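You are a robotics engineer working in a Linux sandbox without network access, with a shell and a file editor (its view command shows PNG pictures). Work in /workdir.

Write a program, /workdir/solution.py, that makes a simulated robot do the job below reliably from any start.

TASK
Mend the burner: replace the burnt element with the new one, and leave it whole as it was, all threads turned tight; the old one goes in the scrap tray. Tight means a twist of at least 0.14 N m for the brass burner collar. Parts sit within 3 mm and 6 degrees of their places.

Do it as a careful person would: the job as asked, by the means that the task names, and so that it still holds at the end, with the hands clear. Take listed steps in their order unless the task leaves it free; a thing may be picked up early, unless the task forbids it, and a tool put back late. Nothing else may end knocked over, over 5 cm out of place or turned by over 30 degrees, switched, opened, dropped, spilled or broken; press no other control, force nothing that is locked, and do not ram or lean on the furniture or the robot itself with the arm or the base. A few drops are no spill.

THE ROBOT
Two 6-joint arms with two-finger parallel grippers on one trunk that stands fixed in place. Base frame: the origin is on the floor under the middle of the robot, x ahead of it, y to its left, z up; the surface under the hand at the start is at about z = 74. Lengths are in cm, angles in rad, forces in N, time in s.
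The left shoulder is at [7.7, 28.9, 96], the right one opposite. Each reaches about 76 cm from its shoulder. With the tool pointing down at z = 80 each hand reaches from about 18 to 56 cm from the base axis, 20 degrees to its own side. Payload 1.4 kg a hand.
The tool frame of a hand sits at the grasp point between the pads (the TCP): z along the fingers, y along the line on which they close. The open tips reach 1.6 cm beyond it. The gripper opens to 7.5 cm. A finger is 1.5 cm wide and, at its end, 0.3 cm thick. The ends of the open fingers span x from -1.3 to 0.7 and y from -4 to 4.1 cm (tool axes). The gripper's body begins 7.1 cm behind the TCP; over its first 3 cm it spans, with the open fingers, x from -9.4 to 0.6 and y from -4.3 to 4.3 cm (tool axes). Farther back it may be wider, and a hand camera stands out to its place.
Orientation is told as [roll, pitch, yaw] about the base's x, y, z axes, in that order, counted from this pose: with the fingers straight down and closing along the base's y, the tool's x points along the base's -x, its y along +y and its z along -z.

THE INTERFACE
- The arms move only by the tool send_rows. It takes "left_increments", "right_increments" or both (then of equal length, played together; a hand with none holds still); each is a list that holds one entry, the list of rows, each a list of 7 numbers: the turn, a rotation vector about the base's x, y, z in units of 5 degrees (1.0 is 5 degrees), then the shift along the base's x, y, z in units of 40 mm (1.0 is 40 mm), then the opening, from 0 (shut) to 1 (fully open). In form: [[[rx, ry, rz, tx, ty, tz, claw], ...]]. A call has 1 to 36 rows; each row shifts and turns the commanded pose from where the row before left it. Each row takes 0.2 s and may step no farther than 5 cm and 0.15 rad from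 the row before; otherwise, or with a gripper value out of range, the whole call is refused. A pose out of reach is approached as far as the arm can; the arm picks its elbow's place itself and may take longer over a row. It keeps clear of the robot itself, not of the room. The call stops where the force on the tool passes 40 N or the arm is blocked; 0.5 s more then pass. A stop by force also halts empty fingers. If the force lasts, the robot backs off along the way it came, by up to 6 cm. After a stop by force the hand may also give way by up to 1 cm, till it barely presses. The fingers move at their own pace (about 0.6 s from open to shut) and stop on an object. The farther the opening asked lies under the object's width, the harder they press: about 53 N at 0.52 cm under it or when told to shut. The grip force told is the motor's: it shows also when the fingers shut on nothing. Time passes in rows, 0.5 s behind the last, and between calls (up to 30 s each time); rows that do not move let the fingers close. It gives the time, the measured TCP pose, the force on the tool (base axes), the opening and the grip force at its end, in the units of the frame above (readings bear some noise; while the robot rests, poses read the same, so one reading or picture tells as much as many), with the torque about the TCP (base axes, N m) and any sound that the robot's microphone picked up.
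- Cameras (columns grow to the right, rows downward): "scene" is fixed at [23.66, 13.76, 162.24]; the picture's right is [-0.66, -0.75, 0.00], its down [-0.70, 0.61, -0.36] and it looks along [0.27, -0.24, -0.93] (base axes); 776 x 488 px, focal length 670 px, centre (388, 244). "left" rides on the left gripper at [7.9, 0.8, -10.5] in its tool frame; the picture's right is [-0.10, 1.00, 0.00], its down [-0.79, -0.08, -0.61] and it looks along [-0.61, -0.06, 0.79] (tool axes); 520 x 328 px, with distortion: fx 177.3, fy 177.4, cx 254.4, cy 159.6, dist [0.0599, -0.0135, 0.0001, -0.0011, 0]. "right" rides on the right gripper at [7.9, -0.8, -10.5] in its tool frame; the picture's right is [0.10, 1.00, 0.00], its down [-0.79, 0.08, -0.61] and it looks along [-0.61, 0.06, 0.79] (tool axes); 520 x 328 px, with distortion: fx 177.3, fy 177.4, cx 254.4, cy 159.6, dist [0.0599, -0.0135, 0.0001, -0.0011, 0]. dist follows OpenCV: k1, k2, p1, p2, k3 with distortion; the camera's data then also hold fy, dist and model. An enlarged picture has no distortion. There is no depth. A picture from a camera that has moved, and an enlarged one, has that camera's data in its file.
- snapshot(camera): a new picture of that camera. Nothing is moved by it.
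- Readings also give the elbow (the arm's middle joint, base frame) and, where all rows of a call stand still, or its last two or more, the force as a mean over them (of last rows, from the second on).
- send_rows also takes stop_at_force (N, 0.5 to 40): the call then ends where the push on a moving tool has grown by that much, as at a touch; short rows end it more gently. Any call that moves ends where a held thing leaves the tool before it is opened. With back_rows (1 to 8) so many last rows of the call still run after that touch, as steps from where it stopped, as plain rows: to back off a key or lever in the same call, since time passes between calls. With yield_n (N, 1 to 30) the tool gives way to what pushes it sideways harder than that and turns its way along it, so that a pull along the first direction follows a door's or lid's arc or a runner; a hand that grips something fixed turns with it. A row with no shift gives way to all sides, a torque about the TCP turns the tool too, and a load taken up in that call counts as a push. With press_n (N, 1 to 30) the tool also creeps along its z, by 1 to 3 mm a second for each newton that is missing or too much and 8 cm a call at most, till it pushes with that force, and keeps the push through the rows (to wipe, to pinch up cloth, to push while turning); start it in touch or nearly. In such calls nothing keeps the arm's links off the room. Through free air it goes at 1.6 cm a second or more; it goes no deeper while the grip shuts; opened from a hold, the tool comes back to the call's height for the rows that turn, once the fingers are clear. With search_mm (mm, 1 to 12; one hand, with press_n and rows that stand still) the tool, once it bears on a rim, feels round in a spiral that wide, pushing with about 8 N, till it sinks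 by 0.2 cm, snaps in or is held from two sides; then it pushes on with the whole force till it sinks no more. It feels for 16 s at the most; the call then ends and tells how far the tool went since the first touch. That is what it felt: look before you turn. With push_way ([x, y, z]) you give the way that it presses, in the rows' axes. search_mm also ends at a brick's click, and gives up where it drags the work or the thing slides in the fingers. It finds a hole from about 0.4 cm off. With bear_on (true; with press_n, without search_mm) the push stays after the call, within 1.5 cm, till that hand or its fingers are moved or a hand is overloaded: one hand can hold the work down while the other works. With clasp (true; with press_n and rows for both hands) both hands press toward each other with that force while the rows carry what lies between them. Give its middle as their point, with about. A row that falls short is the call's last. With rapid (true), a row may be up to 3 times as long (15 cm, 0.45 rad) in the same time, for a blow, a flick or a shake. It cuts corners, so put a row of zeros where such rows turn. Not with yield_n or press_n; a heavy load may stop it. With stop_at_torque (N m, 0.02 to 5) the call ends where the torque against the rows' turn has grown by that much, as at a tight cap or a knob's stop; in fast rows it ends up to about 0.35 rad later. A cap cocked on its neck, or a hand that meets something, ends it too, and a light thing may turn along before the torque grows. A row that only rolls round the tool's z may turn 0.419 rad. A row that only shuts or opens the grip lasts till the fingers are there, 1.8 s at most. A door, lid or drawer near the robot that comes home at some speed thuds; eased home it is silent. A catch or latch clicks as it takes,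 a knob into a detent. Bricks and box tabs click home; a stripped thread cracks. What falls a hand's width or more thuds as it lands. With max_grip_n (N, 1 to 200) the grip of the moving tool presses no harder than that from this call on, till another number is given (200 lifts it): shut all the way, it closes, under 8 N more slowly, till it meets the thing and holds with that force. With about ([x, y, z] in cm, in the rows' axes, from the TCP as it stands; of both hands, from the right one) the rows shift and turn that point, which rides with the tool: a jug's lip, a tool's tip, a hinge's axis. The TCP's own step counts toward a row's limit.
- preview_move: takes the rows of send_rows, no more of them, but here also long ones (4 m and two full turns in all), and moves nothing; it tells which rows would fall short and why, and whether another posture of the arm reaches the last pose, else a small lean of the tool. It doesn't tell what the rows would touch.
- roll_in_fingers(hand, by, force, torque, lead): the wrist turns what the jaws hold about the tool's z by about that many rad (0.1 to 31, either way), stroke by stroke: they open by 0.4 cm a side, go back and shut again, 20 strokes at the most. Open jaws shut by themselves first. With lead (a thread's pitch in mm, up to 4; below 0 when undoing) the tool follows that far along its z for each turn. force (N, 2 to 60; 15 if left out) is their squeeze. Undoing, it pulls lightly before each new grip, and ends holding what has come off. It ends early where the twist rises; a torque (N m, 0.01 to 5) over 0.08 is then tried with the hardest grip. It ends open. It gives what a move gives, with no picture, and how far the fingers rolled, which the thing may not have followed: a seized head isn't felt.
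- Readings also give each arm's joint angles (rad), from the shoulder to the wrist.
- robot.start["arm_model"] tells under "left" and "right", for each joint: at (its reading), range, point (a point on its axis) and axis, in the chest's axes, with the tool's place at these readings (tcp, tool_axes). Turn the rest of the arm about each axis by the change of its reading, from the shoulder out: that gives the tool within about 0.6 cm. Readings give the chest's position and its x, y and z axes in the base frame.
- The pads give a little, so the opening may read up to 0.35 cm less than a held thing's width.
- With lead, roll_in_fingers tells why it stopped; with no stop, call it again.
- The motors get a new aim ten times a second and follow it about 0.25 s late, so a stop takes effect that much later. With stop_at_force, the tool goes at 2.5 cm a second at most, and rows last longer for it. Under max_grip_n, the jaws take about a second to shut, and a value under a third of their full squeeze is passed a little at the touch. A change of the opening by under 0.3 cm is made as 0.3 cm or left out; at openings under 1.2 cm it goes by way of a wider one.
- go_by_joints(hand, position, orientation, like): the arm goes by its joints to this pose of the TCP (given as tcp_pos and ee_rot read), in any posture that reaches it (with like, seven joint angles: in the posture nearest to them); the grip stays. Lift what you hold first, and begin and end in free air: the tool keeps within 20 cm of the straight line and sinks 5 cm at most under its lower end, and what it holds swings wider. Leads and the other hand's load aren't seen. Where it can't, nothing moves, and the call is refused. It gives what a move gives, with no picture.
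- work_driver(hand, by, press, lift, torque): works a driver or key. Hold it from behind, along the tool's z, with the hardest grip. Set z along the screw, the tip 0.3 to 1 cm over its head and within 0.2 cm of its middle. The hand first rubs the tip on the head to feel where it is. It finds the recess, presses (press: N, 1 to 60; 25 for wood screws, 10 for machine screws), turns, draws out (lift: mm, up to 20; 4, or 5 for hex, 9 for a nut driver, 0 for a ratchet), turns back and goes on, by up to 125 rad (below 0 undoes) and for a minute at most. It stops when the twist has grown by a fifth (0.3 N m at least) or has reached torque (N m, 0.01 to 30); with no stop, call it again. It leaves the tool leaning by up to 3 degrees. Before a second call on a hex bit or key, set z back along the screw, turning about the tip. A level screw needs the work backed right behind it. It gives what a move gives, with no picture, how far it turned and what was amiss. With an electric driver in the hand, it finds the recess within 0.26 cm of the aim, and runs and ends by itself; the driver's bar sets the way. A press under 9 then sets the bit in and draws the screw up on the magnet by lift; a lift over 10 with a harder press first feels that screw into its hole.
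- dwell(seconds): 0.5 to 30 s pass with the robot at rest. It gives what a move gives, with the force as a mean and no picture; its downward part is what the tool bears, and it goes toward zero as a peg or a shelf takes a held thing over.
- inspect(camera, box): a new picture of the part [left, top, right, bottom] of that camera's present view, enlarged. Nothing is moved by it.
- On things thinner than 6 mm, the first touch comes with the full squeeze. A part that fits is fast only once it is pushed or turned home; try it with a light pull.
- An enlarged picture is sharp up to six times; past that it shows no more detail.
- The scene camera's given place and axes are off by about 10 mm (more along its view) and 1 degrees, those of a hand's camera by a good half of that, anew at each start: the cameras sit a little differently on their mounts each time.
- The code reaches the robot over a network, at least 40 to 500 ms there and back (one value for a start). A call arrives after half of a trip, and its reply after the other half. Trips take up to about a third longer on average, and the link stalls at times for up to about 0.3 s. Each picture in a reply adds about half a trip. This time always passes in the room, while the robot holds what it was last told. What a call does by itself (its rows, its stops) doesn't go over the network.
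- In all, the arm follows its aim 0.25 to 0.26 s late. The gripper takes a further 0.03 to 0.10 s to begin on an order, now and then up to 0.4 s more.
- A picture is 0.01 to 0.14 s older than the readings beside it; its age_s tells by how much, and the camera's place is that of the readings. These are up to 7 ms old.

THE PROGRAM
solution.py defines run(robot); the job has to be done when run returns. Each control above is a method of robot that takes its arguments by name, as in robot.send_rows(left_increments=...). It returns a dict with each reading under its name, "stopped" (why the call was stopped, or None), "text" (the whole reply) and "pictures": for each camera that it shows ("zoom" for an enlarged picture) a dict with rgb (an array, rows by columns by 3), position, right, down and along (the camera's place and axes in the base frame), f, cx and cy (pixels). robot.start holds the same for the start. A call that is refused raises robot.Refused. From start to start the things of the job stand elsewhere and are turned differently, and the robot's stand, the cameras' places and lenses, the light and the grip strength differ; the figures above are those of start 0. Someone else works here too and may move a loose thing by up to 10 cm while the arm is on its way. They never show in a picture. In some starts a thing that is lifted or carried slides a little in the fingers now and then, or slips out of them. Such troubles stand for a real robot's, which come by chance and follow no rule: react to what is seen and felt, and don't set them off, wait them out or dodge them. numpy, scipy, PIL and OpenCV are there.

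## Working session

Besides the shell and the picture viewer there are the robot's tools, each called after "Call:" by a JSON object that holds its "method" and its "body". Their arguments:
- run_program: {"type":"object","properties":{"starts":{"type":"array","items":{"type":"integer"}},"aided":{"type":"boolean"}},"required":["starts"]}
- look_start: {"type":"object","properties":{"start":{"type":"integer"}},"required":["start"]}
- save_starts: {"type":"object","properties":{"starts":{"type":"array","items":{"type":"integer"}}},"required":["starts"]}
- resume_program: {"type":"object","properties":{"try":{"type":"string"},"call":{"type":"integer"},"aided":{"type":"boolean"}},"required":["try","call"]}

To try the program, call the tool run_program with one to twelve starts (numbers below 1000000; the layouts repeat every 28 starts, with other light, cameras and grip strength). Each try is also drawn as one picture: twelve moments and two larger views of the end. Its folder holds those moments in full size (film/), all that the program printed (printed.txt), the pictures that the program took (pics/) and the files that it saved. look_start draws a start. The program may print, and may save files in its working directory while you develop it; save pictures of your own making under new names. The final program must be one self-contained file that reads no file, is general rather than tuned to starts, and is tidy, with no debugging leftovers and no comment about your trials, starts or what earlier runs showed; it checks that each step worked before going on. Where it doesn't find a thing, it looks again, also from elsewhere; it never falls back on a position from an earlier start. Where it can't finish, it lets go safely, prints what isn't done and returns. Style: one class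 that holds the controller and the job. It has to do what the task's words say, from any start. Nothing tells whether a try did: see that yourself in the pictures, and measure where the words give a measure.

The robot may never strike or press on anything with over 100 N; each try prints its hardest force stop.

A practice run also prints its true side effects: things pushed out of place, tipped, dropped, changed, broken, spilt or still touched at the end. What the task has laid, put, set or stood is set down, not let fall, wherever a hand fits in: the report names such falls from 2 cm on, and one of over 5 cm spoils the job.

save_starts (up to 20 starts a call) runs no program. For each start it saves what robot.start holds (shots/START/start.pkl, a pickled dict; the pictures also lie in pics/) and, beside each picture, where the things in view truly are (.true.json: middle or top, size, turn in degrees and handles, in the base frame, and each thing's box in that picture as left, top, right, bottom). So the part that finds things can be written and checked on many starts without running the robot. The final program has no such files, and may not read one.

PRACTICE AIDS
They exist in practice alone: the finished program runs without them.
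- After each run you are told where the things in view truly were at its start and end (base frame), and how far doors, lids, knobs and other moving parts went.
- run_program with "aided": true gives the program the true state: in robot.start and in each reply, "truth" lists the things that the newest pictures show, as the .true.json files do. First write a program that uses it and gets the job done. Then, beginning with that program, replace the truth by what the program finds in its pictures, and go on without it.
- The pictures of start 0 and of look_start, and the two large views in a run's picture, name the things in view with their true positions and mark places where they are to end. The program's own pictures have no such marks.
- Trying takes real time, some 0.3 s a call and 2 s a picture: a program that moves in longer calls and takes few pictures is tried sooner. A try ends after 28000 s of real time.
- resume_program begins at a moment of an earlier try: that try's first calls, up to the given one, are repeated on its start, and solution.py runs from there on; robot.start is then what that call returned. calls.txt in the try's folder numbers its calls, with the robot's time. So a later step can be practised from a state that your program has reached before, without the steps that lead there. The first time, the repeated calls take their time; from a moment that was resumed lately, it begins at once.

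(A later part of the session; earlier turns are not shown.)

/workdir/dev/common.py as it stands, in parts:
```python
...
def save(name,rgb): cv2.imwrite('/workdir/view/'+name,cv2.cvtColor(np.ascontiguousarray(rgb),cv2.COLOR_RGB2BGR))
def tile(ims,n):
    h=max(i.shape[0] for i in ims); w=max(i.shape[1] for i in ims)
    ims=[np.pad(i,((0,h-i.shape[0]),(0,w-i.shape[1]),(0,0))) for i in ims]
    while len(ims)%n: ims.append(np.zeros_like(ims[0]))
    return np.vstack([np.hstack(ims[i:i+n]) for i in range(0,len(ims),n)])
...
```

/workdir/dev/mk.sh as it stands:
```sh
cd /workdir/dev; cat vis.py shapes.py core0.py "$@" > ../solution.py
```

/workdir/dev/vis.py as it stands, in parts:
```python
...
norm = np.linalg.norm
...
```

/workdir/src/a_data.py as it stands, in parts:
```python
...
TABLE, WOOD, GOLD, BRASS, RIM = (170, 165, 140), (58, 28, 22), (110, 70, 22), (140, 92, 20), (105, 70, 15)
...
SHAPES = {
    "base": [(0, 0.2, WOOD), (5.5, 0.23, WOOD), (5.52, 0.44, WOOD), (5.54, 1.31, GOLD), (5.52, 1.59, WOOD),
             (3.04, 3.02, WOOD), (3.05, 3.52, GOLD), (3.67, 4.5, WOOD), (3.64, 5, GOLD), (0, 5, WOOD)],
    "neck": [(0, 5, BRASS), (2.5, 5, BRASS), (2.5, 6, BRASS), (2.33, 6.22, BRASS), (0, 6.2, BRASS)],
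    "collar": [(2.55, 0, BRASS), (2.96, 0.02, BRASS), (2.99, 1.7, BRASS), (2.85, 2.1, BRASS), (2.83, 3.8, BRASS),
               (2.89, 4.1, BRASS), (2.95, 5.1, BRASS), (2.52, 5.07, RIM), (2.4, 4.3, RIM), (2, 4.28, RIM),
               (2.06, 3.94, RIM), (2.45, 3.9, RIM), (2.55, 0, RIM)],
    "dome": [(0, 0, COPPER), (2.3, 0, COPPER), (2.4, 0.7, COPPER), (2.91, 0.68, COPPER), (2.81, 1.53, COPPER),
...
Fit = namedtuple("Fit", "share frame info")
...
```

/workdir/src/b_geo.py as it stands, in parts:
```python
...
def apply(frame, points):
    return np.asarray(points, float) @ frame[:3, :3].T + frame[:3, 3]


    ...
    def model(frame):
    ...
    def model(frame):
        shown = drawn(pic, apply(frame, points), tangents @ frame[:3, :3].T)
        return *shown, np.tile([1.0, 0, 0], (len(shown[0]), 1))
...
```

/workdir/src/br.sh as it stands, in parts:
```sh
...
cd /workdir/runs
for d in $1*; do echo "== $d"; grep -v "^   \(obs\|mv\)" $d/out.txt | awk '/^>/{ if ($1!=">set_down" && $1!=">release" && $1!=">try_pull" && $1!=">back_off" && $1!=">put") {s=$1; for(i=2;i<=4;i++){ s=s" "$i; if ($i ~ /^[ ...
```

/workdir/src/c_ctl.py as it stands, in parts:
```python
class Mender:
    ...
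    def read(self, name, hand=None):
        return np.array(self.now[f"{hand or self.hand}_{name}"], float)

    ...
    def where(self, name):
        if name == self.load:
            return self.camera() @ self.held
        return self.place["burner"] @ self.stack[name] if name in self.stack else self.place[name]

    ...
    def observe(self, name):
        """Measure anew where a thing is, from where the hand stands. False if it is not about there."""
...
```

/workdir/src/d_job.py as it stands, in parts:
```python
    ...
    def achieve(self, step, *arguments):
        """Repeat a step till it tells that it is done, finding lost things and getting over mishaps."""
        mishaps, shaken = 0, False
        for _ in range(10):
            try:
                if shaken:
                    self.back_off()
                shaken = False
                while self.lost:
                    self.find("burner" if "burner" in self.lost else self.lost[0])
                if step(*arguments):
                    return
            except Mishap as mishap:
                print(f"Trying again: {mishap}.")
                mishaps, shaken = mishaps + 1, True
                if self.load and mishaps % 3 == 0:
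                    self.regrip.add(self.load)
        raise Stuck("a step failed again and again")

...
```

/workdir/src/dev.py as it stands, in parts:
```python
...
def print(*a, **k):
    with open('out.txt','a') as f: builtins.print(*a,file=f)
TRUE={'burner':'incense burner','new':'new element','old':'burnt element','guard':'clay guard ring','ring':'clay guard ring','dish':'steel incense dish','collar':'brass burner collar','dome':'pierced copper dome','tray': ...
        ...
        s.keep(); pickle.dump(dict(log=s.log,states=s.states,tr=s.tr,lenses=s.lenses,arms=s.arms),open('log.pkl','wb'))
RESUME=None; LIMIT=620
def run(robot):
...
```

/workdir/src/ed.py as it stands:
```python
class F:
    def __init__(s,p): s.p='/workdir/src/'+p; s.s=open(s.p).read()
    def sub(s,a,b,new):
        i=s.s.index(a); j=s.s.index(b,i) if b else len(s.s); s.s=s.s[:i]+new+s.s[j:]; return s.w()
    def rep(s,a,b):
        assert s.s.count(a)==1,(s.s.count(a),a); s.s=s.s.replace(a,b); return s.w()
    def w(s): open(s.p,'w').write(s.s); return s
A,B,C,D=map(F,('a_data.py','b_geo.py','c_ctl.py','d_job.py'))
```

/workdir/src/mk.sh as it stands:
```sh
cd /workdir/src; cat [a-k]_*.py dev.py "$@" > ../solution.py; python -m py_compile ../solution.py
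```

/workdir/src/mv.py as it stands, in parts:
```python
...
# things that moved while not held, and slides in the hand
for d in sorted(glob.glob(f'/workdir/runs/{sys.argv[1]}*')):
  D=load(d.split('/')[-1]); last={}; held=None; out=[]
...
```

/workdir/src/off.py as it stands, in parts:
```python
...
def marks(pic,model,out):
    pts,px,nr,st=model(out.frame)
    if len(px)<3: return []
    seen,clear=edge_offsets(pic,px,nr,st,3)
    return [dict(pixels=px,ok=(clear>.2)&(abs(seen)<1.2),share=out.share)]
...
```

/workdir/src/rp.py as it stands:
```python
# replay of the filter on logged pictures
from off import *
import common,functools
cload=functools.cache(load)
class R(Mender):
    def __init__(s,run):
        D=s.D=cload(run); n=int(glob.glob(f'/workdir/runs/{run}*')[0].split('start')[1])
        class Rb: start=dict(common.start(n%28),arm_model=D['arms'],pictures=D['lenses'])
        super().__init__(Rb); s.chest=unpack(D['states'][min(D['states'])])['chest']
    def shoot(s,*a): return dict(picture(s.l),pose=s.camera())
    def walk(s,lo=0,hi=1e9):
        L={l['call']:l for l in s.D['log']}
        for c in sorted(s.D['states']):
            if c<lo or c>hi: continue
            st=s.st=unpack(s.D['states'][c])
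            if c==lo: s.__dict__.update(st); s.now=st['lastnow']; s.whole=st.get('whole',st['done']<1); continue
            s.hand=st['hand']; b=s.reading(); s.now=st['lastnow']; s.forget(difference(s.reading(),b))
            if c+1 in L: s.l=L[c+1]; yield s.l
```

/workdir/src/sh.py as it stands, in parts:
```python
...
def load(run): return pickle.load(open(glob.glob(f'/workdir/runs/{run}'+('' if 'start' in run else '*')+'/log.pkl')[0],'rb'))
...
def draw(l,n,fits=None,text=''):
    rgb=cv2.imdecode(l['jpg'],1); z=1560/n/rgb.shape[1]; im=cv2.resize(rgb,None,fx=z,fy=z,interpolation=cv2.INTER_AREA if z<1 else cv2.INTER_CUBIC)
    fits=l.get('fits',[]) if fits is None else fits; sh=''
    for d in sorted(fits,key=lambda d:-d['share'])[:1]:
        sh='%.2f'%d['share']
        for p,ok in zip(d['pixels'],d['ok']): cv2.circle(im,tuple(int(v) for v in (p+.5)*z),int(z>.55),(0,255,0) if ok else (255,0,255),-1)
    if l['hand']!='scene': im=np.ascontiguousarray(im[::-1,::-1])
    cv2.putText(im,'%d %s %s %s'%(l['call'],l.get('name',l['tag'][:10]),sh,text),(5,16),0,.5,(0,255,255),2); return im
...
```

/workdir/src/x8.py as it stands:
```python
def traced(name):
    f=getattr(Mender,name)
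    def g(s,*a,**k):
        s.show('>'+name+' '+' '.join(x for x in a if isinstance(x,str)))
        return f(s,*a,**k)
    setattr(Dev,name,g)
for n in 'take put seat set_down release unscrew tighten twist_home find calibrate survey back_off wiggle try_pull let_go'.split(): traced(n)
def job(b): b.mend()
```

View /workdir/view/a.png

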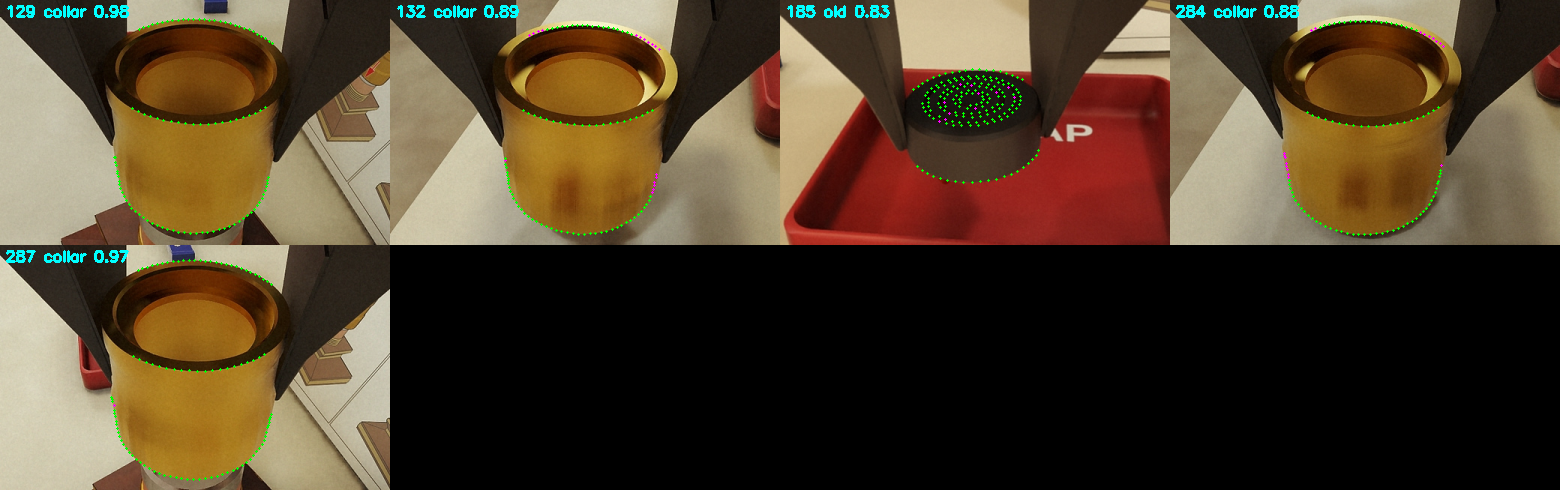

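```bash
cd /workdir/src; cat > g3.py <<'E'
from rp import *
runs=('026_start14','026_start37','026_start2','024_start1','024_start37')
items=[(run,l) for run in runs for i,l in enumerate(load(run)['log']) if l.get('name')=='collar' and (l['load'] or 'collar' not in l['stack'] or i%3==0) and TRUE['collar'] in l['truth']]
base=list(SHAPES['collar']); AMB=(125,75,15)
for tag,cols in (('now',{}),('wall',{8:BRASS,9:BRASS,10:BRASS,11:BRASS,12:BRASS}),('wall+ledge',{8:BRASS,9:BRASS}),('far only',{8:BRASS,9:(128,84,18),10:(128,84,18),11:(117,77,17),12:(117,77,17)})):
    SHAPES['collar']=[(*r[:2],cols.get(i,r[2])) for i,r in enumerate(base)]; S={}
    for run,l in items:
        b=R(run); list(b.walk(l['call']-1,l['call']-1)); b.l=l; b.sh=[]; m=b.measure
        def mm(*a,**k): r=m(*a,**k); b.sh.append(round(r[1],2)); return r
        b.measure=mm; ok=b.observe('collar')
        S.setdefault('H' if l['load'] else 'S' if 'collar' in l['stack'] else 'T',[]).append((max(b.sh),apply(b.where('collar'),(0,0,2.55))[2]-l['truth'][TRUE['collar']]['centre'][2]))
    print(tag,*['%s n%d share %.2f min %.2f dz %.3f sd %.3f max %.2f |'%(k,len(v),v[:,0].mean(),v[:,0].min(),v[:,1].mean(),v[:,1].std(),abs(v[:,1]).max()) for k,v in ((k,np.array(v)) for k,v in S.items())])
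E
python g3.py 2>&1 | tail
```

```text
now S n34 share 0.88 min 0.76 dz 0.022 sd 0.020 max 0.06 | H n39 share 0.94 min 0.86 dz 0.049 sd 0.094 max 0.26 | T n20 share 0.73 min 0.01 dz 0.122 sd 0.137 max 0.27 |
wall S n34 share 0.80 min 0.73 dz 0.033 sd 0.022 max 0.08 | H n39 share 0.78 min 0.72 dz 0.057 sd 0.087 max 0.26 | T n20 share 0.74 min 0.07 dz 0.210 sd 0.070 max 0.36 |
wall+ledge S n34 share 0.80 min 0.73 dz 0.033 sd 0.021 max 0.07 | H n39 share 0.83 min 0.64 dz 0.078 sd 0.088 max 0.28 | T n20 share 0.71 min 0.06 dz 0.171 sd 0.058 max 0.27 |
far only S n34 share 0.80 min 0.73 dz 0.032 sd 0.022 max 0.08 | H n39 share 0.78 min 0.72 dz 0.062 sd 0.090 max 0.27 | T n20 share 0.74 min 0.07 dz 0.212 sd 0.069 max 0.36 |
```

```bash
cd /workdir/src; cat > g3.py <<'E'
from rp import *
runs=('026_start14','026_start37','026_start2','024_start1','024_start37')
items=[(run,l) for run in runs for i,l in enumerate(load(run)['log']) if l.get('name')=='collar' and l['load']]
base=list(SHAPES['collar']); ims=[]
for tag,cols in (('now',{}),('wall+ledge',{8:BRASS,9:BRASS})):
    SHAPES['collar']=[(*r[:2],cols.get(i,r[2])) for i,r in enumerate(base)]; S=[]
    for i,(run,l) in enumerate(items):
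        b=R(run); list(b.walk(l['call']-1,l['call']-1)); b.l=l
        ok=b.observe('collar'); S.append('%d:%.2f'%(l['call'],norm(b.held[:3,3])))
        if cols and i%5==1:
            pic=b.shoot(); ims.append(draw(l,4,marks(pic,b.model(pic,'collar'),Fit(0,b.held,None))))
    print(tag,*S)
save('a.png',tile(ims,4))
E
python g3.py 2>&1 | tail
```

```text
now 129:16.63 132:16.92 284:16.80 287:16.48 291:16.47 294:16.46 299:16.45 142:15.41 145:15.40 262:15.13 265:15.13 269:15.13 272:15.13 275:15.13 280:15.12 117:14.75 120:14.80 234:14.16 237:14.16 241:14.16 244:14.16 249:14.07 120:16.19 123:16.20 263:16.16 265:16.16 269:16.16 272:16.16 278:16.28 161:15.34 164:15.35 378:15.27 380:15.27 384:15.27 387:15.27 390:15.27 393:15.27 396:15.27 402:15.25
wall+ledge 129:16.61 132:16.59 284:16.82 287:16.47 291:16.45 294:16.45 299:16.44 142:15.38 145:15.36 262:15.10 265:15.11 269:15.11 272:15.11 275:15.11 280:15.10 117:14.70 120:14.78 234:14.12 237:14.13 241:14.13 244:14.14 249:14.05 120:16.17 123:16.18 263:16.15 265:16.14 269:16.14 272:16.15 278:16.27 161:15.32 164:15.32 378:15.23 380:15.23 384:15.24 387:15.26 390:15.26 393:15.26 396:15.26 402:15.24
```

View /workdir/view/a.png

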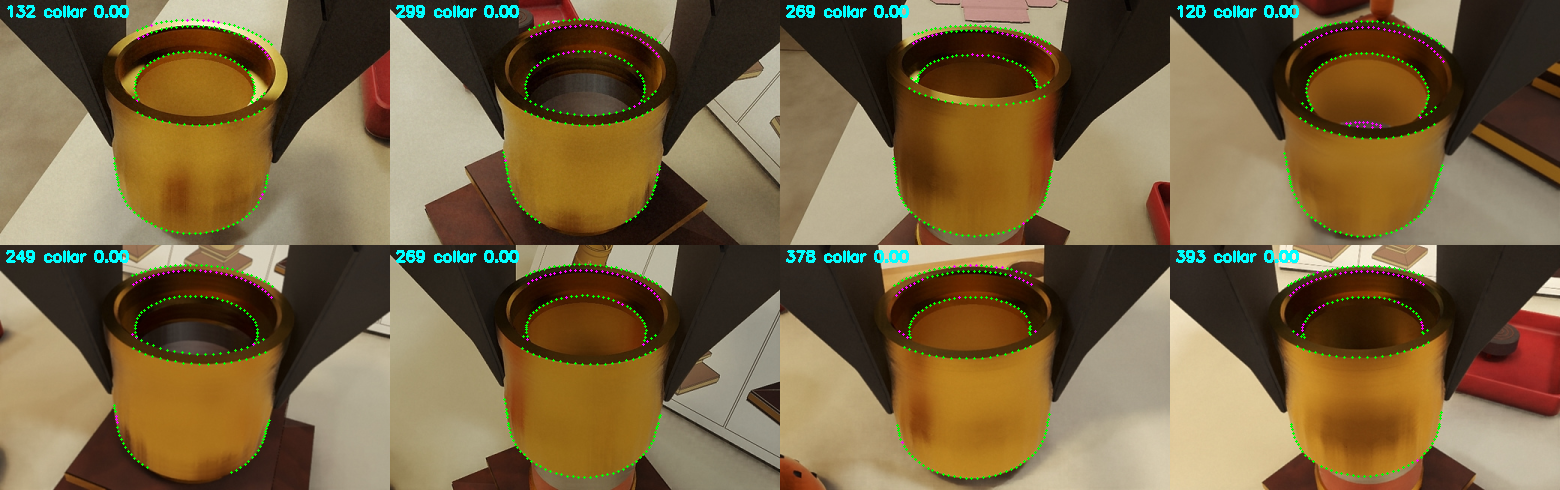

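```bash
cd /workdir/src; cat > /tmp/e.py <<'E'
import sys; sys.path.insert(0,'/workdir/src')
from ed import *
A.rep('''(2.52, 5.07, RIM), (2.4, 4.3, RIM), (2, 4.28, RIM),
               (2.06''','''(2.61, 5.1, RIM), (2.4, 4.3, BRASS), (2, 4.28, BRASS),
               (2.06''')
F('g3.py').rep(",('wall+ledge',{8:BRASS,9:BRASS}))",",)")
F('dev.py').rep('LIMIT=620','LIMIT=800')
E
python /tmp/e.py; python g3.py 2>&1 | head -1; sh mk.sh x8.py
cat > res.py <<'E'
from off import *
# verdict of aided runs from the last truth
for d in sorted(glob.glob(f'/workdir/runs/{sys.argv[1]}*')):
    D=load(d.split('/')[-1]); t=D['tr']; first={}
    for l in D['log']:
        for k,o in l['truth'].items(): first.setdefault(k,o)
    g=lambda n:t.get(TRUE[n],dict(centre=[0,0,0],tilt=0,yaw=0)); B=g('burner'); txt=open(d+'/out.txt').read().split('\n')
    mv=lambda n:'%s %.1f/%d'%(n,norm(np.subtract(g(n)['centre'],first[TRUE[n]]['centre'])),(g(n)['yaw']-first[TRUE[n]]['yaw']+180)%360-180) if TRUE[n] in first else ''
    print(d.split('/')[-1],mv('burner'),mv('tray'),mv('block'),*['%s %.1f'%(n,g(n)['centre'][2]) for n in('new','dish','collar','dome','old')],txt[-2][4:])
    cur=0
    for l in txt:
        w=[x for x in l.split()[:4] if x.isdigit()]; cur=w[0] if w else cur
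        if l.startswith(('Trying','Giving','Traceback')) or 'Error' in l: print('    ',cur,l.replace('Trying again: ','')[:110])
E
```

```text
now 129:16.63 132:16.64 284:16.79 287:16.48 291:16.47 294:16.46 299:16.45 142:15.41 145:15.41 262:15.13 265:15.13 269:15.13 272:15.13 275:15.13 280:15.11 117:14.76 120:14.80 234:14.16 237:14.16 241:14.16 244:14.16 249:14.07 120:16.20 123:16.20 263:16.17 265:16.16 269:16.17 272:16.17 278:16.28 161:15.35 164:15.36 378:15.27 380:15.27 384:15.27 387:15.28 390:15.28 393:15.28 396:15.28 402:15.25
```

Call:
{"method": "run_program", "body": {"starts": [8,0,4,5,6,7,10,11,12,13], "aided": true}}

```text
start 8: the program ran to its end; ended at 580 s after 315 calls; force stops 0; side effects: none; picture: runs/027_start8/film.png
truly, at the start (base frame, cm): incense burner middle [47.6, -9.1, 77.1], turned -83.0 degrees; new element middle [65.1, -28.7, 75.2], turned -127.0 degrees; pierced copper dome middle [47.6, -9.1, 86.5], turned -83.0 degrees; brass burner collar middle [47.6, -9.1, 81.7], turned -83.0 degrees; scrap tray top [41.9, 10.8, 74.4], turned -45.0 degrees; scrap tray middle [41.9, 10.8, 75.1], turned -45.0 degrees; pink mailer right inner wall middle [19.8, 27.0, 74.1], turned to 0.0 degrees (shut 90.0, open 0.0); kohl pencil box middle [33.8, 30.3, 74.8], turned -48.0 degrees; pink mailer right wall top middle [17.4, 29.4, 74.1], turned to 0.0 degrees (shut 90.0, open 0.0); pink mailer right outer wall middle [14.9, 31.9, 74.1], turned to -0.0 degrees (shut 90.0, open 0.0); nose pin box middle [37.1, 37.1, 74.9], turned -41.0 degrees; pink mailer right back ear middle [20.3, 38.7, 74.1], turned to 0.0 degrees (shut 90.0, open 0.0)
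truly, at the end (base frame, cm): incense burner middle [47.6, -9.1, 77.1], turned -83.0 degrees; new element middle [47.7, -9.1, 80.4], turned -83.0 degrees; clay guard ring middle [47.8, -9.1, 81.1], turned -31.0 degrees; steel incense dish middle [53.2, -19.9, 74.7], turned -32.0 degrees; pierced copper dome middle [35.8, -2.1, 76.9], turned -60.0 degrees; brass burner collar middle [53.3, -20.0, 76.5], turned 38.0 degrees; burnt element middle [42.8, 11.6, 75.6], turned -75.0 degrees; scrap tray top [41.9, 10.8, 74.4], turned -45.0 degrees; kohl pencil box middle [33.8, 30.3, 74.8], turned -48.0 degrees; nose pin box middle [37.1, 37.1, 74.9], turned -41.0 degrees; pink mailer right back ear middle [20.3, 38.7, 74.1], turned to 0.0 degrees (shut 90.0, open 0.0); pink mailer right lid wing middle [25.9, 45.6, 74.1], turned to 0.0 degrees (shut 90.0, open 0.0); pink mailer right inner wall middle [19.8, 27.0, 74.1], turned to 0.0 degrees (shut 90.0, open 0.0); pink mailer right wall top middle [17.4, 29.4, 74.1], turned to 0.0 degrees (shut 90.0, open 0.0); pink mailer right outer wall middle [14.9, 31.9, 74.1], turned to -0.0 degrees (shut 90.0, open 0.0); pink mailer lid middle [18.1, 53.4, 74.1], turned to -0.0 degrees (shut 90.0, open 0.0)
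truly, parts that move: pink mailer right inner wall turns from 90 (shut) to 0 (open) degrees: 0 at the start, 0 to 0 on the way, 0 at the end; pink mailer right wall top turns from 90 (shut) to 0 (open) degrees: 0 at the start, 0 to 0 on the way, 0 at the end; pink mailer right outer wall turns from 90 (shut) to 0 (open) degrees: -0 at the start, -0 to -0 on the way, -0 at the end; pink mailer right back ear turns from 90 (shut) to 0 (open) degrees: 0 at the start, 0 to 0 on the way, 0 at the end; pink mailer right lid wing turns from 90 (shut) to 0 (open) degrees: 0 at the start, 0 to 0 on the way, 0 at the end; pink mailer lid turns from 90 (shut) to 0 (open) degrees: -0 at the start, -0 to -0 on the way, -0 at the end; pink mailer back wall turns from 90 (shut) to 0 (open) degrees: -0 at the start, -0 to -0 on the way, -0 at the end; pink mailer tuck flap turns from 90 (shut) to 0 (open) degrees: -0 at the start, -0 to -0 on the way, -0 at the end

start 0: the program ran to its end; ended at 723 s after 403 calls; force stops 0; side effects: none; picture: runs/027_start0/film.png
truly, at the start (base frame, cm): incense burner middle [49.1, -8.4, 77.1], turned -122.0 degrees; new element middle [40.7, -18.6, 75.2], turned 61.0 degrees; pierced copper dome middle [49.1, -8.4, 86.5], turned -122.0 degrees; brass burner collar middle [49.1, -8.4, 81.7], turned -122.0 degrees; scrap tray top [60.3, 7.6, 74.4], turned -135.0 degrees; spares block middle [28.8, -23.9, 74.8], turned -135.0 degrees; scrap tray middle [60.3, 7.6, 75.1], turned -135.0 degrees; white stone bangle middle [13.4, -47.0, 74.6], turned 45.0 degrees; velvet roll middle [19.6, -53.1, 78.6], turned 45.0 degrees; leaflet middle [68.6, -19.6, 87.3], turned -126.0 degrees
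truly, at the end (base frame, cm): incense burner middle [49.1, -8.6, 77.1], turned -123.0 degrees; new element middle [49.2, -8.6, 80.4], turned 57.0 degrees; pierced copper dome middle [49.1, -8.5, 86.5], turned -44.0 degrees; brass burner collar middle [49.1, -8.6, 81.7], turned 12.0 degrees; burnt element middle [61.0, 8.3, 75.6], turned -135.0 degrees; scrap tray top [60.3, 7.6, 74.4], turned -135.0 degrees; spares block middle [28.8, -23.9, 74.8], turned -135.0 degrees; velvet roll middle [19.6, -53.1, 78.6], turned 45.0 degrees; white stone bangle middle [13.4, -47.0, 74.6], turned 45.0 degrees; glass bangle pack middle [53.0, -58.7, 80.5], turned 145.0 degrees; glass bangle pack middle [49.5, -66.5, 78.2], turned 95.0 degrees; leaflet middle [68.6, -19.6, 87.3], turned -126.0 degrees; glass bangle pack middle [42.4, -70.7, 79.5], turned 45.0 degrees
truly, parts that move: pink mailer right inner wall turns from 90 (shut) to 0 (open) degrees: 0 at the start, 0 to 0 on the way, 0 at the end; pink mailer right wall top turns from 90 (shut) to 0 (open) degrees: 0 at the start, 0 to 0 on the way, 0 at the end; pink mailer right outer wall turns from 90 (shut) to 0 (open) degrees: -0 at the start, -0 to -0 on the way, -0 at the end; pink mailer right back ear turns from 90 (shut) to 0 (open) degrees: 0 at the start, 0 to 0 on the way, 0 at the end; pink mailer right front ear turns from 90 (shut) to 0 (open) degrees: -0 at the start, -0 to -0 on the way, -0 at the end; pink mailer right lid wing turns from 90 (shut) to 0 (open) degrees: 0 at the start, 0 to 0 on the way, 0 at the end

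start 4: the program ran to its end; ended at 719 s after 372 calls; force stops 0; side effects: none; picture: runs/027_start4/film.png
truly, at the start (base frame, cm): incense burner middle [44.6, -11.1, 77.1], turned -87.0 degrees; new element middle [59.0, -17.9, 75.2], turned 89.0 degrees; pierced copper dome middle [44.6, -11.1, 86.5], turned -87.0 degrees; brass burner collar middle [44.6, -11.1, 81.7], turned -87.0 degrees; scrap tray top [47.3, 8.0, 74.4], turned -90.0 degrees; spares block middle [47.3, -36.5, 74.8], turned -90.0 degrees; scrap tray middle [47.3, 8.0, 75.1], turned -90.0 degrees; pink mailer right inner wall middle [43.1, 35.1, 74.1], turned to 0.0 degrees (shut 90.0, open 0.0); kohl pencil box middle [55.3, 27.5, 74.8], turned -93.0 degrees; pink mailer right wall top middle [43.1, 38.5, 74.1], turned to 0.0 degrees (shut 90.0, open 0.0)
truly, at the end (base frame, cm): incense burner middle [44.6, -11.0, 77.1], turned -88.0 degrees; pierced copper dome middle [44.7, -11.0, 86.5], turned -86.0 degrees; brass burner collar middle [44.6, -11.0, 81.7], turned 36.0 degrees; burnt element middle [47.9, 8.3, 75.6], turned -75.0 degrees; scrap tray top [47.3, 8.0, 74.4], turned -90.0 degrees; pink mailer right front ear middle [34.4, 43.0, 74.1], turned to -0.0 degrees (shut 90.0, open 0.0); pink mailer right inner wall middle [43.1, 35.1, 74.1], turned to 0.0 degrees (shut 90.0, open 0.0); pink mailer right wall top middle [43.1, 38.5, 74.1], turned to 0.0 degrees (shut 90.0, open 0.0); spares block middle [47.3, -36.5, 74.8], turned -90.0 degrees; pink mailer right outer wall middle [43.1, 42.0, 74.1], turned to -0.0 degrees (shut 90.0, open 0.0); pink mailer front wall middle [34.3, 55.0, 74.1], turned to 0.0 degrees (shut 90.0, open 0.0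); pink mailer right back ear middle [51.7, 43.0, 74.1], turned to 0.0 degrees (shut 90.0, open 0.0); kohl pencil box middle [55.3, 27.5, 74.8], turned -93.0 degrees; pink mailer middle [43.1, 55.0, 74.1], turned -90.0 degrees; red stone bangle middle [35.3, -63.7, 74.6], turned 90.0 degrees; pink mailer back wall middle [51.9, 55.0, 74.1], turned to -0.0 degrees (shut 90.0, open 0.0)
truly, parts that move: pink mailer right inner wall turns from 90 (shut) to 0 (open) degrees: 0 at the start, 0 to 0 on the way, 0 at the end; pink mailer right wall top turns from 90 (shut) to 0 (open) degrees: 0 at the start, 0 to 0 on the way, 0 at the end; pink mailer right front ear turns from 90 (shut) to 0 (open) degrees: -0 at the start, -0 to -0 on the way, -0 at the end; pink mailer right outer wall turns from 90 (shut) to 0 (open) degrees: -0 at the start, -0 to -0 on the way, -0 at the end; pink mailer front wall turns from 90 (shut) to 0 (open) degrees: 0 at the start, 0 to 0 on the way, 0 at the end; pink mailer right back ear turns from 90 (shut) to 0 (open) degrees: 0 at the start, 0 to 0 on the way, 0 at the end; pink mailer back wall turns from 90 (shut) to 0 (open) degrees: -0 at the start, -0 to -0 on the way, -0 at the end

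start 5: the program ran to its end; ended at 659 s after 369 calls; force stops 0; side effects: none; picture: runs/027_start5/film.png
truly, at the start (base frame, cm): incense burner middle [38.5, -13.1, 77.1], turned -51.0 degrees; new element middle [41.0, -31.5, 75.2], turned -28.0 degrees; pierced copper dome middle [38.5, -13.1, 86.5], turned -51.0 degrees; brass burner collar middle [38.5, -13.1, 81.7], turned -51.0 degrees; scrap tray top [32.3, 8.0, 74.4], turned -90.0 degrees; scrap tray middle [32.3, 8.0, 75.1], turned -90.0 degrees; spares block middle [32.3, -36.5, 74.8], turned -90.0 degrees; leaflet middle [60.7, -11.9, 87.3], turned -90.0 degrees; kohl pencil box middle [40.3, 27.5, 74.8], turned -93.0 degrees; pink mailer right inner wall middle [28.1, 35.1, 74.1], turned to 0.0 degrees (shut 90.0, open 0.0); nose pin box middle [47.5, 30.0, 74.9], turned -86.0 degrees; pink mailer right wall top middle [28.1, 38.5, 74.1], turned to 0.0 degrees (shut 90.0, open 0.0); pink mailer right outer wall middle [28.1, 42.0, 74.1], turned to -0.0 degrees (shut 90.0, open 0.0)
truly, at the end (base frame, cm): incense burner middle [38.5, -13.2, 77.1], turned -51.0 degrees; new element middle [38.5, -13.2, 80.4], turned -51.0 degrees; pierced copper dome middle [38.6, -13.1, 86.5], turned -50.0 degrees; brass burner collar middle [38.5, -13.2, 81.7], turned 82.0 degrees; burnt element middle [32.7, 8.4, 75.6], turned -30.0 degrees; scrap tray top [32.3, 8.0, 74.4], turned -90.0 degrees; spares block middle [32.3, -36.5, 74.8], turned -90.0 degrees; pink mailer right inner wall middle [28.1, 35.1, 74.1], turned to 0.0 degrees (shut 90.0, open 0.0); pink mailer right wall top middle [28.1, 38.5, 74.1], turned to 0.0 degrees (shut 90.0, open 0.0); kohl pencil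 box middle [40.3, 27.5, 74.8], turned -93.0 degrees; pink mailer right outer wall middle [28.1, 42.0, 74.1], turned to -0.0 degrees (shut 90.0, open 0.0); pink mailer right back ear middle [36.8, 43.0, 74.1], turned to 0.0 degrees (shut 90.0, open 0.0); nose pin box middle [47.5, 30.0, 74.9], turned -86.0 degrees; pink mailer right front ear middle [19.4, 43.0, 74.1], turned to -0.0 degrees (shut 90.0, open 0.0); pink mailer right lid wing middle [45.6, 44.0, 74.1], turned to 0.0 degrees (shut 90.0, open 0.0); pink mailer middle [28.1, 55.0, 74.1], turned -90.0 degrees
truly, parts that move: pink mailer right inner wall turns from 90 (shut) to 0 (open) degrees: 0 at the start, 0 to 0 on the way, 0 at the end; pink mailer right wall top turns from 90 (shut) to 0 (open) degrees: 0 at the start, 0 to 0 on the way, 0 at the end; pink mailer right outer wall turns from 90 (shut) to 0 (open) degrees: -0 at the start, -0 to -0 on the way, -0 at the end; pink mailer right back ear turns from 90 (shut) to 0 (open) degrees: 0 at the start, 0 to 0 on the way, 0 at the end; pink mailer right front ear turns from 90 (shut) to 0 (open) degrees: -0 at the start, -0 to -0 on the way, -0 at the end; pink mailer right lid wing turns from 90 (shut) to 0 (open) degrees: 0 at the start, 0 to 0 on the way, 0 at the end; pink mailer back wall turns from 90 (shut) to 0 (open) degrees: -0 at the start, -0 to -0 on the way, -0 at the end

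start 6: the program ran to its end; ended at 762 s after 403 calls; force stops 0; side effects: none; picture: runs/027_start6/film.png
truly, at the start (base frame, cm): incense burner middle [39.7, -9.8, 77.1], turned -57.0 degrees; new element middle [36.1, -47.5, 75.2], turned 24.0 degrees; pierced copper dome middle [39.7, -9.8, 86.5], turned -57.0 degrees; brass burner collar middle [39.7, -9.8, 81.7], turned -57.0 degrees; scrap tray top [42.3, 8.0, 74.4], turned -90.0 degrees; scrap tray middle [42.3, 8.0, 75.1], turned -90.0 degrees; spares block middle [42.3, -36.5, 74.8], turned -90.0 degrees; pink mailer right inner wall middle [38.1, 35.1, 74.1], turned to 0.0 degrees (shut 90.0, open 0.0); kohl pencil box middle [50.3, 27.5, 74.8], turned -93.0 degrees; leaflet middle [70.7, -14.6, 87.3], turned -108.0 degrees; pink mailer right wall top middle [38.1, 38.5, 74.1], turned to 0.0 degrees (shut 90.0, open 0.0); pink mailer right front ear middle [29.4, 43.0, 74.1], turned to -0.0 degrees (shut 90.0, open 0.0)
truly, at the end (base frame, cm): incense burner middle [39.7, -9.8, 77.1], turned -57.0 degrees; new element middle [39.8, -9.8, 80.4], turned 123.0 degrees; pierced copper dome middle [39.8, -9.8, 86.5], turned -57.0 degrees; brass burner collar middle [39.7, -9.8, 81.7], turned 63.0 degrees; burnt element middle [42.7, 8.7, 75.6], turned -44.0 degrees; scrap tray top [42.3, 8.0, 74.4], turned -90.0 degrees; pink mailer right inner wall middle [38.1, 35.1, 74.1], turned to 0.0 degrees (shut 90.0, open 0.0); spares block middle [42.3, -36.5, 74.8], turned -90.0 degrees; pink mailer right wall top middle [38.1, 38.5, 74.1], turned to 0.0 degrees (shut 90.0, open 0.0); pink mailer right front ear middle [29.4, 43.0, 74.1], turned to -0.0 degrees (shut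 90.0, open 0.0); pink mailer right outer wall middle [38.1, 42.0, 74.1], turned to -0.0 degrees (shut 90.0, open 0.0); pink mailer right back ear middle [46.8, 43.0, 74.1], turned to 0.0 degrees (shut 90.0, open 0.0); kohl pencil box middle [50.3, 27.5, 74.8], turned -93.0 degrees; pink mailer front wall middle [29.3, 55.0, 74.1], turned to 0.0 degrees (shut 90.0, open 0.0); pink mailer middle [38.1, 55.0, 74.1], turned -90.0 degrees; nose pin box middle [57.5, 30.0, 74.9], turned -86.0 degrees
truly, parts that move: pink mailer right inner wall turns from 90 (shut) to 0 (open) degrees: 0 at the start, 0 to 0 on the way, 0 at the end; pink mailer right wall top turns from 90 (shut) to 0 (open) degrees: 0 at the start, 0 to 0 on the way, 0 at the end; pink mailer right front ear turns from 90 (shut) to 0 (open) degrees: -0 at the start, -0 to -0 on the way, -0 at the end; pink mailer right outer wall turns from 90 (shut) to 0 (open) degrees: -0 at the start, -0 to -0 on the way, -0 at the end; pink mailer right back ear turns from 90 (shut) to 0 (open) degrees: 0 at the start, 0 to 0 on the way, 0 at the end; pink mailer front wall turns from 90 (shut) to 0 (open) degrees: 0 at the start, 0 to 0 on the way, 0 at the end; pink mailer right lid wing turns from 90 (shut) to 0 (open) degrees: 0 at the start, 0 to 0 on the way, 0 at the end

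start 7: the program ran to its end; ended at 499 s after 292 calls; force stops 0; side effects: none; picture: runs/027_start7/film.png
truly, at the start (base frame, cm): incense burner middle [46.5, -10.7, 77.1], turned -92.0 degrees; new element middle [39.4, -28.3, 75.2], turned -129.0 degrees; pierced copper dome middle [46.5, -10.7, 86.5], turned -92.0 degrees; brass burner collar middle [46.5, -10.7, 81.7], turned -92.0 degrees; scrap tray top [52.3, 8.0, 74.4], turned -90.0 degrees; red stone bangle middle [40.3, -63.7, 74.6], turned 90.0 degrees; scrap tray middle [52.3, 8.0, 75.1], turned -90.0 degrees; red stone bangle middle [40.3, -72.5, 74.6], turned 90.0 degrees; gold stone bangle middle [49.0, -63.7, 74.8], turned 90.0 degrees; spares block middle [52.3, -36.5, 74.8], turned -90.0 degrees; white stone bangle middle [49.0, -72.5, 74.6], turned 90.0 degrees; pink mailer right inner wall middle [48.1, 35.1, 74.1], turned to 0.0 degrees (shut 90.0, open 0.0); white stone bangle middle [57.7, -63.7, 74.6], turned 90.0 degrees
truly, at the end (base frame, cm): incense burner middle [46.5, -10.6, 77.1], turned -92.0 degrees; new element middle [46.6, -10.6, 80.4], turned -92.0 degrees; clay guard ring middle [46.6, -10.6, 81.1], turned -91.0 degrees; steel incense dish middle [48.0, -23.0, 74.7], turned -102.0 degrees; pierced copper dome middle [40.3, 1.3, 76.9], turned -75.0 degrees; brass burner collar middle [37.4, -20.8, 76.5], turned 24.0 degrees; burnt element middle [51.7, 6.5, 75.6], turned -60.0 degrees; scrap tray top [52.3, 8.0, 74.4], turned -90.0 degrees; pink mailer right front ear middle [39.4, 43.0, 74.1], turned to -0.0 degrees (shut 90.0, open 0.0); pink mailer right inner wall middle [48.1, 35.1, 74.1], turned to 0.0 degrees (shut 90.0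, open 0.0); pink mailer right wall top middle [48.1, 38.5, 74.1], turned to 0.0 degrees (shut 90.0, open 0.0); pink mailer right outer wall middle [48.1, 42.0, 74.1], turned to -0.0 degrees (shut 90.0, open 0.0); spares block middle [52.3, -36.5, 74.8], turned -90.0 degrees; pink mailer front wall middle [39.3, 55.0, 74.1], turned to 0.0 degrees (shut 90.0, open 0.0); pink mailer right back ear middle [56.7, 43.0, 74.1], turned to 0.0 degrees (shut 90.0, open 0.0); pink mailer middle [48.1, 55.0, 74.1], turned -90.0 degrees
truly, parts that move: pink mailer right inner wall turns from 90 (shut) to 0 (open) degrees: 0 at the start, 0 to 0 on the way, 0 at the end; pink mailer right front ear turns from 90 (shut) to 0 (open) degrees: -0 at the start, -0 to -0 on the way, -0 at the end; pink mailer right wall top turns from 90 (shut) to 0 (open) degrees: 0 at the start, 0 to 0 on the way, 0 at the end; pink mailer right outer wall turns from 90 (shut) to 0 (open) degrees: -0 at the start, -0 to -0 on the way, -0 at the end; pink mailer front wall turns from 90 (shut) to 0 (open) degrees: 0 at the start, 0 to 0 on the way, 0 at the end; pink mailer right back ear turns from 90 (shut) to 0 (open) degrees: 0 at the start, 0 to 0 on the way, 0 at the end; pink mailer back wall turns from 90 (shut) to 0 (open) degrees: -0 at the start, -0 to -0 on the way, -0 at the end; pink mailer right lid wing turns from 90 (shut) to 0 (open) degrees: 0 at the start, 0 to 0 on the way, 0 at the end

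start 10: the program ran to its end; ended at 742 s after 375 calls; force stops 0; side effects: none; picture: runs/027_start10/film.png
truly, at the start (base frame, cm): incense burner middle [49.5, -18.4, 77.1], turned -42.0 degrees; new element middle [52.4, -55.5, 75.2], turned -17.0 degrees; pierced copper dome middle [49.5, -18.4, 86.5], turned -42.0 degrees; brass burner collar middle [49.5, -18.4, 81.7], turned -42.0 degrees; scrap tray top [52.3, 3.0, 74.4], turned -90.0 degrees; scrap tray middle [52.3, 3.0, 75.1], turned -90.0 degrees; spares block middle [52.3, -41.5, 74.8], turned -90.0 degrees; leaflet middle [70.2, -24.4, 87.3], turned -88.0 degrees; pink mailer right inner wall middle [48.1, 30.1, 74.1], turned to 0.0 degrees (shut 90.0, open 0.0); pink mailer right front ear middle [39.4, 38.0, 74.1], turned to -0.0 degrees (shut 90.0, open 0.0); pink mailer right wall top middle [48.1, 33.5, 74.1], turned to 0.0 degrees (shut 90.0, open 0.0)
truly, at the end (base frame, cm): incense burner middle [49.5, -18.4, 77.1], turned -41.0 degrees; new element middle [49.5, -18.5, 80.4], turned -41.0 degrees; pierced copper dome middle [49.6, -18.4, 86.5], turned -42.0 degrees; brass burner collar middle [49.5, -18.4, 81.7], turned 93.0 degrees; burnt element middle [53.3, 3.3, 75.6], turned -30.0 degrees; scrap tray top [52.3, 3.0, 74.4], turned -90.0 degrees; pink mailer right front ear middle [39.4, 38.0, 74.1], turned to -0.0 degrees (shut 90.0, open 0.0); pink mailer right wall top middle [48.1, 33.5, 74.1], turned to 0.0 degrees (shut 90.0, open 0.0); pink mailer right outer wall middle [48.1, 37.0, 74.1], turned to -0.0 degrees (shut 90.0, open 0.0); pink mailer right inner wall middle [48.1, 30.1, 74.1], turned to 0.0 degrees (shut 90.0, open 0.0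); pink mailer front wall middle [39.3, 50.0, 74.1], turned to 0.0 degrees (shut 90.0, open 0.0); spares block middle [52.3, -41.5, 74.8], turned -90.0 degrees; pink mailer middle [48.1, 50.0, 74.1], turned -90.0 degrees; pink mailer right back ear middle [56.8, 38.0, 74.1], turned to 0.0 degrees (shut 90.0, open 0.0); pink mailer back wall middle [56.9, 50.0, 74.1], turned to -0.0 degrees (shut 90.0, open 0.0); leaflet middle [70.2, -24.4, 87.3], turned -88.0 degrees
truly, parts that move: pink mailer right inner wall turns from 90 (shut) to 0 (open) degrees: 0 at the start, 0 to 0 on the way, 0 at the end; pink mailer right front ear turns from 90 (shut) to 0 (open) degrees: -0 at the start, -0 to -0 on the way, -0 at the end; pink mailer right wall top turns from 90 (shut) to 0 (open) degrees: 0 at the start, 0 to 0 on the way, 0 at the end; pink mailer right outer wall turns from 90 (shut) to 0 (open) degrees: -0 at the start, -0 to -0 on the way, -0 at the end; pink mailer front wall turns from 90 (shut) to 0 (open) degrees: 0 at the start, 0 to 0 on the way, 0 at the end; pink mailer right back ear turns from 90 (shut) to 0 (open) degrees: 0 at the start, 0 to 0 on the way, 0 at the end; pink mailer back wall turns from 90 (shut) to 0 (open) degrees: -0 at the start, -0 to -0 on the way, -0 at the end; pink mailer left front ear turns from 90 (shut) to 0 (open) degrees: -0 at the start, -0 to -0 on the way, -0 at the end

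start 11: the program ran to its end; ended at 818 s after 387 calls; force stops 0; side effects: none; picture: runs/027_start11/film.png
truly, at the start (base frame, cm): incense burner middle [46.7, -17.2, 77.1], turned -125.0 degrees; new element middle [29.8, -17.1, 75.2], turned -133.0 degrees; pierced copper dome middle [46.7, -17.2, 86.5], turned -125.0 degrees; brass burner collar middle [46.7, -17.2, 81.7], turned -125.0 degrees; scrap tray top [37.3, 8.0, 74.4], turned -90.0 degrees; scrap tray middle [37.3, 8.0, 75.1], turned -90.0 degrees; spares block middle [37.3, -36.5, 74.8], turned -90.0 degrees; kohl pencil box middle [45.3, 27.5, 74.8], turned -93.0 degrees; leaflet middle [66.3, -14.1, 87.3], turned -90.0 degrees; pink mailer right inner wall middle [33.1, 35.1, 74.1], turned to 0.0 degrees (shut 90.0, open 0.0); pink mailer right wall top middle [33.1, 38.5, 74.1], turned to 0.0 degrees (shut 90.0, open 0.0); nose pin box middle [52.5, 30.0, 74.9], turned -86.0 degrees
truly, at the end (base frame, cm): incense burner middle [46.7, -17.3, 77.1], turned -124.0 degrees; new element middle [46.7, -17.3, 80.4], turned 56.0 degrees; pierced copper dome middle [46.7, -17.4, 86.5], turned -122.0 degrees; brass burner collar middle [46.7, -17.3, 81.7], turned 6.0 degrees; burnt element middle [37.8, 8.7, 75.6], turned -90.0 degrees; scrap tray top [37.3, 8.0, 74.4], turned -90.0 degrees; spares block middle [37.3, -36.5, 74.8], turned -90.0 degrees; pink mailer right inner wall middle [33.1, 35.1, 74.1], turned to 0.0 degrees (shut 90.0, open 0.0); pink mailer right wall top middle [33.1, 38.5, 74.1], turned to 0.0 degrees (shut 90.0, open 0.0); pink mailer right outer wall middle [33.1, 42.0, 74.1], turned to -0.0 degrees (shut 90.0, open 0.0); pink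 mailer right front ear middle [24.4, 43.0, 74.1], turned to -0.0 degrees (shut 90.0, open 0.0); kohl pencil box middle [45.3, 27.5, 74.8], turned -93.0 degrees; pink mailer right back ear middle [41.7, 43.0, 74.1], turned to 0.0 degrees (shut 90.0, open 0.0); nose pin box middle [52.5, 30.0, 74.9], turned -86.0 degrees; pink mailer right lid wing middle [50.6, 44.0, 74.1], turned to 0.0 degrees (shut 90.0, open 0.0); pink mailer middle [33.1, 55.0, 74.1], turned -90.0 degrees
truly, parts that move: pink mailer right inner wall turns from 90 (shut) to 0 (open) degrees: 0 at the start, 0 to 0 on the way, 0 at the end; pink mailer right wall top turns from 90 (shut) to 0 (open) degrees: 0 at the start, 0 to 0 on the way, 0 at the end; pink mailer right outer wall turns from 90 (shut) to 0 (open) degrees: -0 at the start, -0 to -0 on the way, -0 at the end; pink mailer right front ear turns from 90 (shut) to 0 (open) degrees: -0 at the start, -0 to -0 on the way, -0 at the end; pink mailer right back ear turns from 90 (shut) to 0 (open) degrees: 0 at the start, 0 to 0 on the way, 0 at the end; pink mailer right lid wing turns from 90 (shut) to 0 (open) degrees: 0 at the start, 0 to 0 on the way, 0 at the end; pink mailer back wall turns from 90 (shut) to 0 (open) degrees: -0 at the start, -0 to -0 on the way, -0 at the end

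start 12: the program ran to its end; ended at 978 s after 542 calls; force stops 0; side effects: none; picture: runs/027_start12/film.png
truly, at the start (base frame, cm): incense burner middle [50.5, -12.2, 77.1], turned -79.0 degrees; new element middle [60.1, -30.9, 75.2], turned -164.0 degrees; pierced copper dome middle [50.5, -12.2, 86.5], turned -79.0 degrees; brass burner collar middle [50.5, -12.2, 81.7], turned -79.0 degrees; scrap tray top [52.3, 13.0, 74.4], turned -90.0 degrees; spares block middle [52.3, -31.5, 74.8], turned -90.0 degrees; scrap tray middle [52.3, 13.0, 75.1], turned -90.0 degrees
truly, at the end (base frame, cm): incense burner middle [50.5, -12.2, 77.1], turned -79.0 degrees; new element middle [50.4, -12.2, 80.4], turned 101.0 degrees; pierced copper dome middle [50.5, -12.2, 86.5], turned -78.0 degrees; brass burner collar middle [50.5, -12.2, 81.7], turned 52.0 degrees; burnt element middle [53.6, 13.8, 75.6], turned -75.0 degrees; scrap tray top [52.3, 13.0, 74.4], turned -90.0 degrees; pink mailer right front ear middle [39.4, 48.0, 74.1], turned to -0.0 degrees (shut 90.0, open 0.0); pink mailer right inner wall middle [48.1, 40.1, 74.1], turned to 0.0 degrees (shut 90.0, open 0.0); pink mailer right wall top middle [48.1, 43.5, 74.1], turned to 0.0 degrees (shut 90.0, open 0.0); spares block middle [52.3, -31.5, 74.8], turned -90.0 degrees; pink mailer right outer wall middle [48.1, 47.0, 74.1], turned to -0.0 degrees (shut 90.0, open 0.0); red stone bangle middle [40.3, -58.7, 74.6], turned 90.0 degrees; kohl pencil box middle [60.3, 32.5, 74.8], turned -93.0 degrees; pink mailer front wall middle [39.3, 60.0, 74.1], turned to 0.0 degrees (shut 90.0, open 0.0); scrap tray middle [52.3, 13.0, 75.1], turned -90.0 degrees; pink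 mailer right back ear middle [56.8, 48.0, 74.1], turned to 0.0 degrees (shut 90.0, open 0.0)
truly, parts that move: pink mailer right front ear turns from 90 (shut) to 0 (open) degrees: -0 at the start, -0 to -0 on the way, -0 at the end; pink mailer right inner wall turns from 90 (shut) to 0 (open) degrees: 0 at the start, 0 to 0 on the way, 0 at the end; pink mailer right wall top turns from 90 (shut) to 0 (open) degrees: 0 at the start, 0 to 0 on the way, 0 at the end; pink mailer right outer wall turns from 90 (shut) to 0 (open) degrees: -0 at the start, -0 to -0 on the way, -0 at the end; pink mailer front wall turns from 90 (shut) to 0 (open) degrees: 0 at the start, 0 to 0 on the way, 0 at the end; pink mailer right back ear turns from 90 (shut) to 0 (open) degrees: 0 at the start, 0 to 0 on the way, 0 at the end; pink mailer right lid wing turns from 90 (shut) to 0 (open) degrees: 0 at the start, 0 to 0 on the way, 0 at the end

start 13: the program ran to its end; ended at 587 s after 378 calls; force stops 0; side effects: none; picture: runs/027_start13/film.png
truly, at the start (base frame, cm): incense burner middle [40.3, -14.7, 77.1], turned -128.0 degrees; new element middle [46.2, -31.2, 75.2], turned 68.0 degrees; pierced copper dome middle [40.3, -14.7, 86.5], turned -128.0 degrees; brass burner collar middle [40.3, -14.7, 81.7], turned -128.0 degrees; scrap tray top [37.3, 8.0, 74.4], turned -90.0 degrees; scrap tray middle [37.3, 8.0, 75.1], turned -90.0 degrees; spares block middle [37.3, -36.5, 74.8], turned -90.0 degrees; leaflet middle [63.2, -16.4, 87.3], turned -93.0 degrees; kohl pencil box middle [45.3, 27.5, 74.8], turned -93.0 degrees; pink mailer right inner wall middle [33.1, 35.1, 74.1], turned to 0.0 degrees (shut 90.0, open 0.0);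 pink mailer right wall top middle [33.1, 38.5, 74.1], turned to 0.0 degrees (shut 90.0, open 0.0); nose pin box middle [52.5, 30.0, 74.9], turned -86.0 degrees
truly, at the end (base frame, cm): incense burner middle [40.3, -14.7, 77.1], turned -128.0 degrees; new element middle [46.9, -1.7, 75.2], turned 129.0 degrees; clay guard ring middle [26.7, 11.6, 74.9], turned -76.0 degrees; steel incense dish middle [26.7, 11.6, 76.2], turned -76.0 degrees; pierced copper dome middle [31.7, -6.3, 76.9], turned -105.0 degrees; brass burner collar middle [26.4, 1.5, 76.5], turned 55.0 degrees; burnt element middle [37.9, 8.5, 75.6], turned -121.0 degrees; scrap tray top [37.3, 8.0, 74.4], turned -90.0 degrees; spares block middle [37.3, -36.5, 74.8], turned -90.0 degrees; pink mailer right inner wall middle [33.1, 35.1, 74.1], turned to 0.0 degrees (shut 90.0, open 0.0); pink mailer right wall top middle [33.1, 38.5, 74.1], turned to 0.0 degrees (shut 90.0, open 0.0); pink mailer right outer wall middle [33.1, 42.0, 74.1], turned to -0.0 degrees (shut 90.0, open 0.0); pink mailer right front ear middle [24.4, 43.0, 74.1], turned to -0.0 degrees (shut 90.0, open 0.0); pink mailer right back ear middle [41.8, 43.0, 74.1], turned to 0.0 degrees (shut 90.0, open 0.0); kohl pencil box middle [45.3, 27.5, 74.8], turned -93.0 degrees; nose pin box middle [52.5, 30.0, 74.9], turned -86.0 degrees
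truly, parts that move: pink mailer right inner wall turns from 90 (shut) to 0 (open) degrees: 0 at the start, 0 to 0 on the way, 0 at the end; pink mailer right wall top turns from 90 (shut) to 0 (open) degrees: 0 at the start, 0 to 0 on the way, 0 at the end; pink mailer right outer wall turns from 90 (shut) to 0 (open) degrees: -0 at the start, -0 to -0 on the way, -0 at the end; pink mailer right front ear turns from 90 (shut) to 0 (open) degrees: -0 at the start, -0 to -0 on the way, -0 at the end; pink mailer right back ear turns from 90 (shut) to 0 (open) degrees: 0 at the start, 0 to 0 on the way, 0 at the end; pink mailer right lid wing turns from 90 (shut) to 0 (open) degrees: 0 at the start, 0 to 0 on the way, 0 at the end; pink mailer front wall turns from 90 (shut) to 0 (open) degrees: 0 at the start, 0 to 0 on the way, 0 at the end
```

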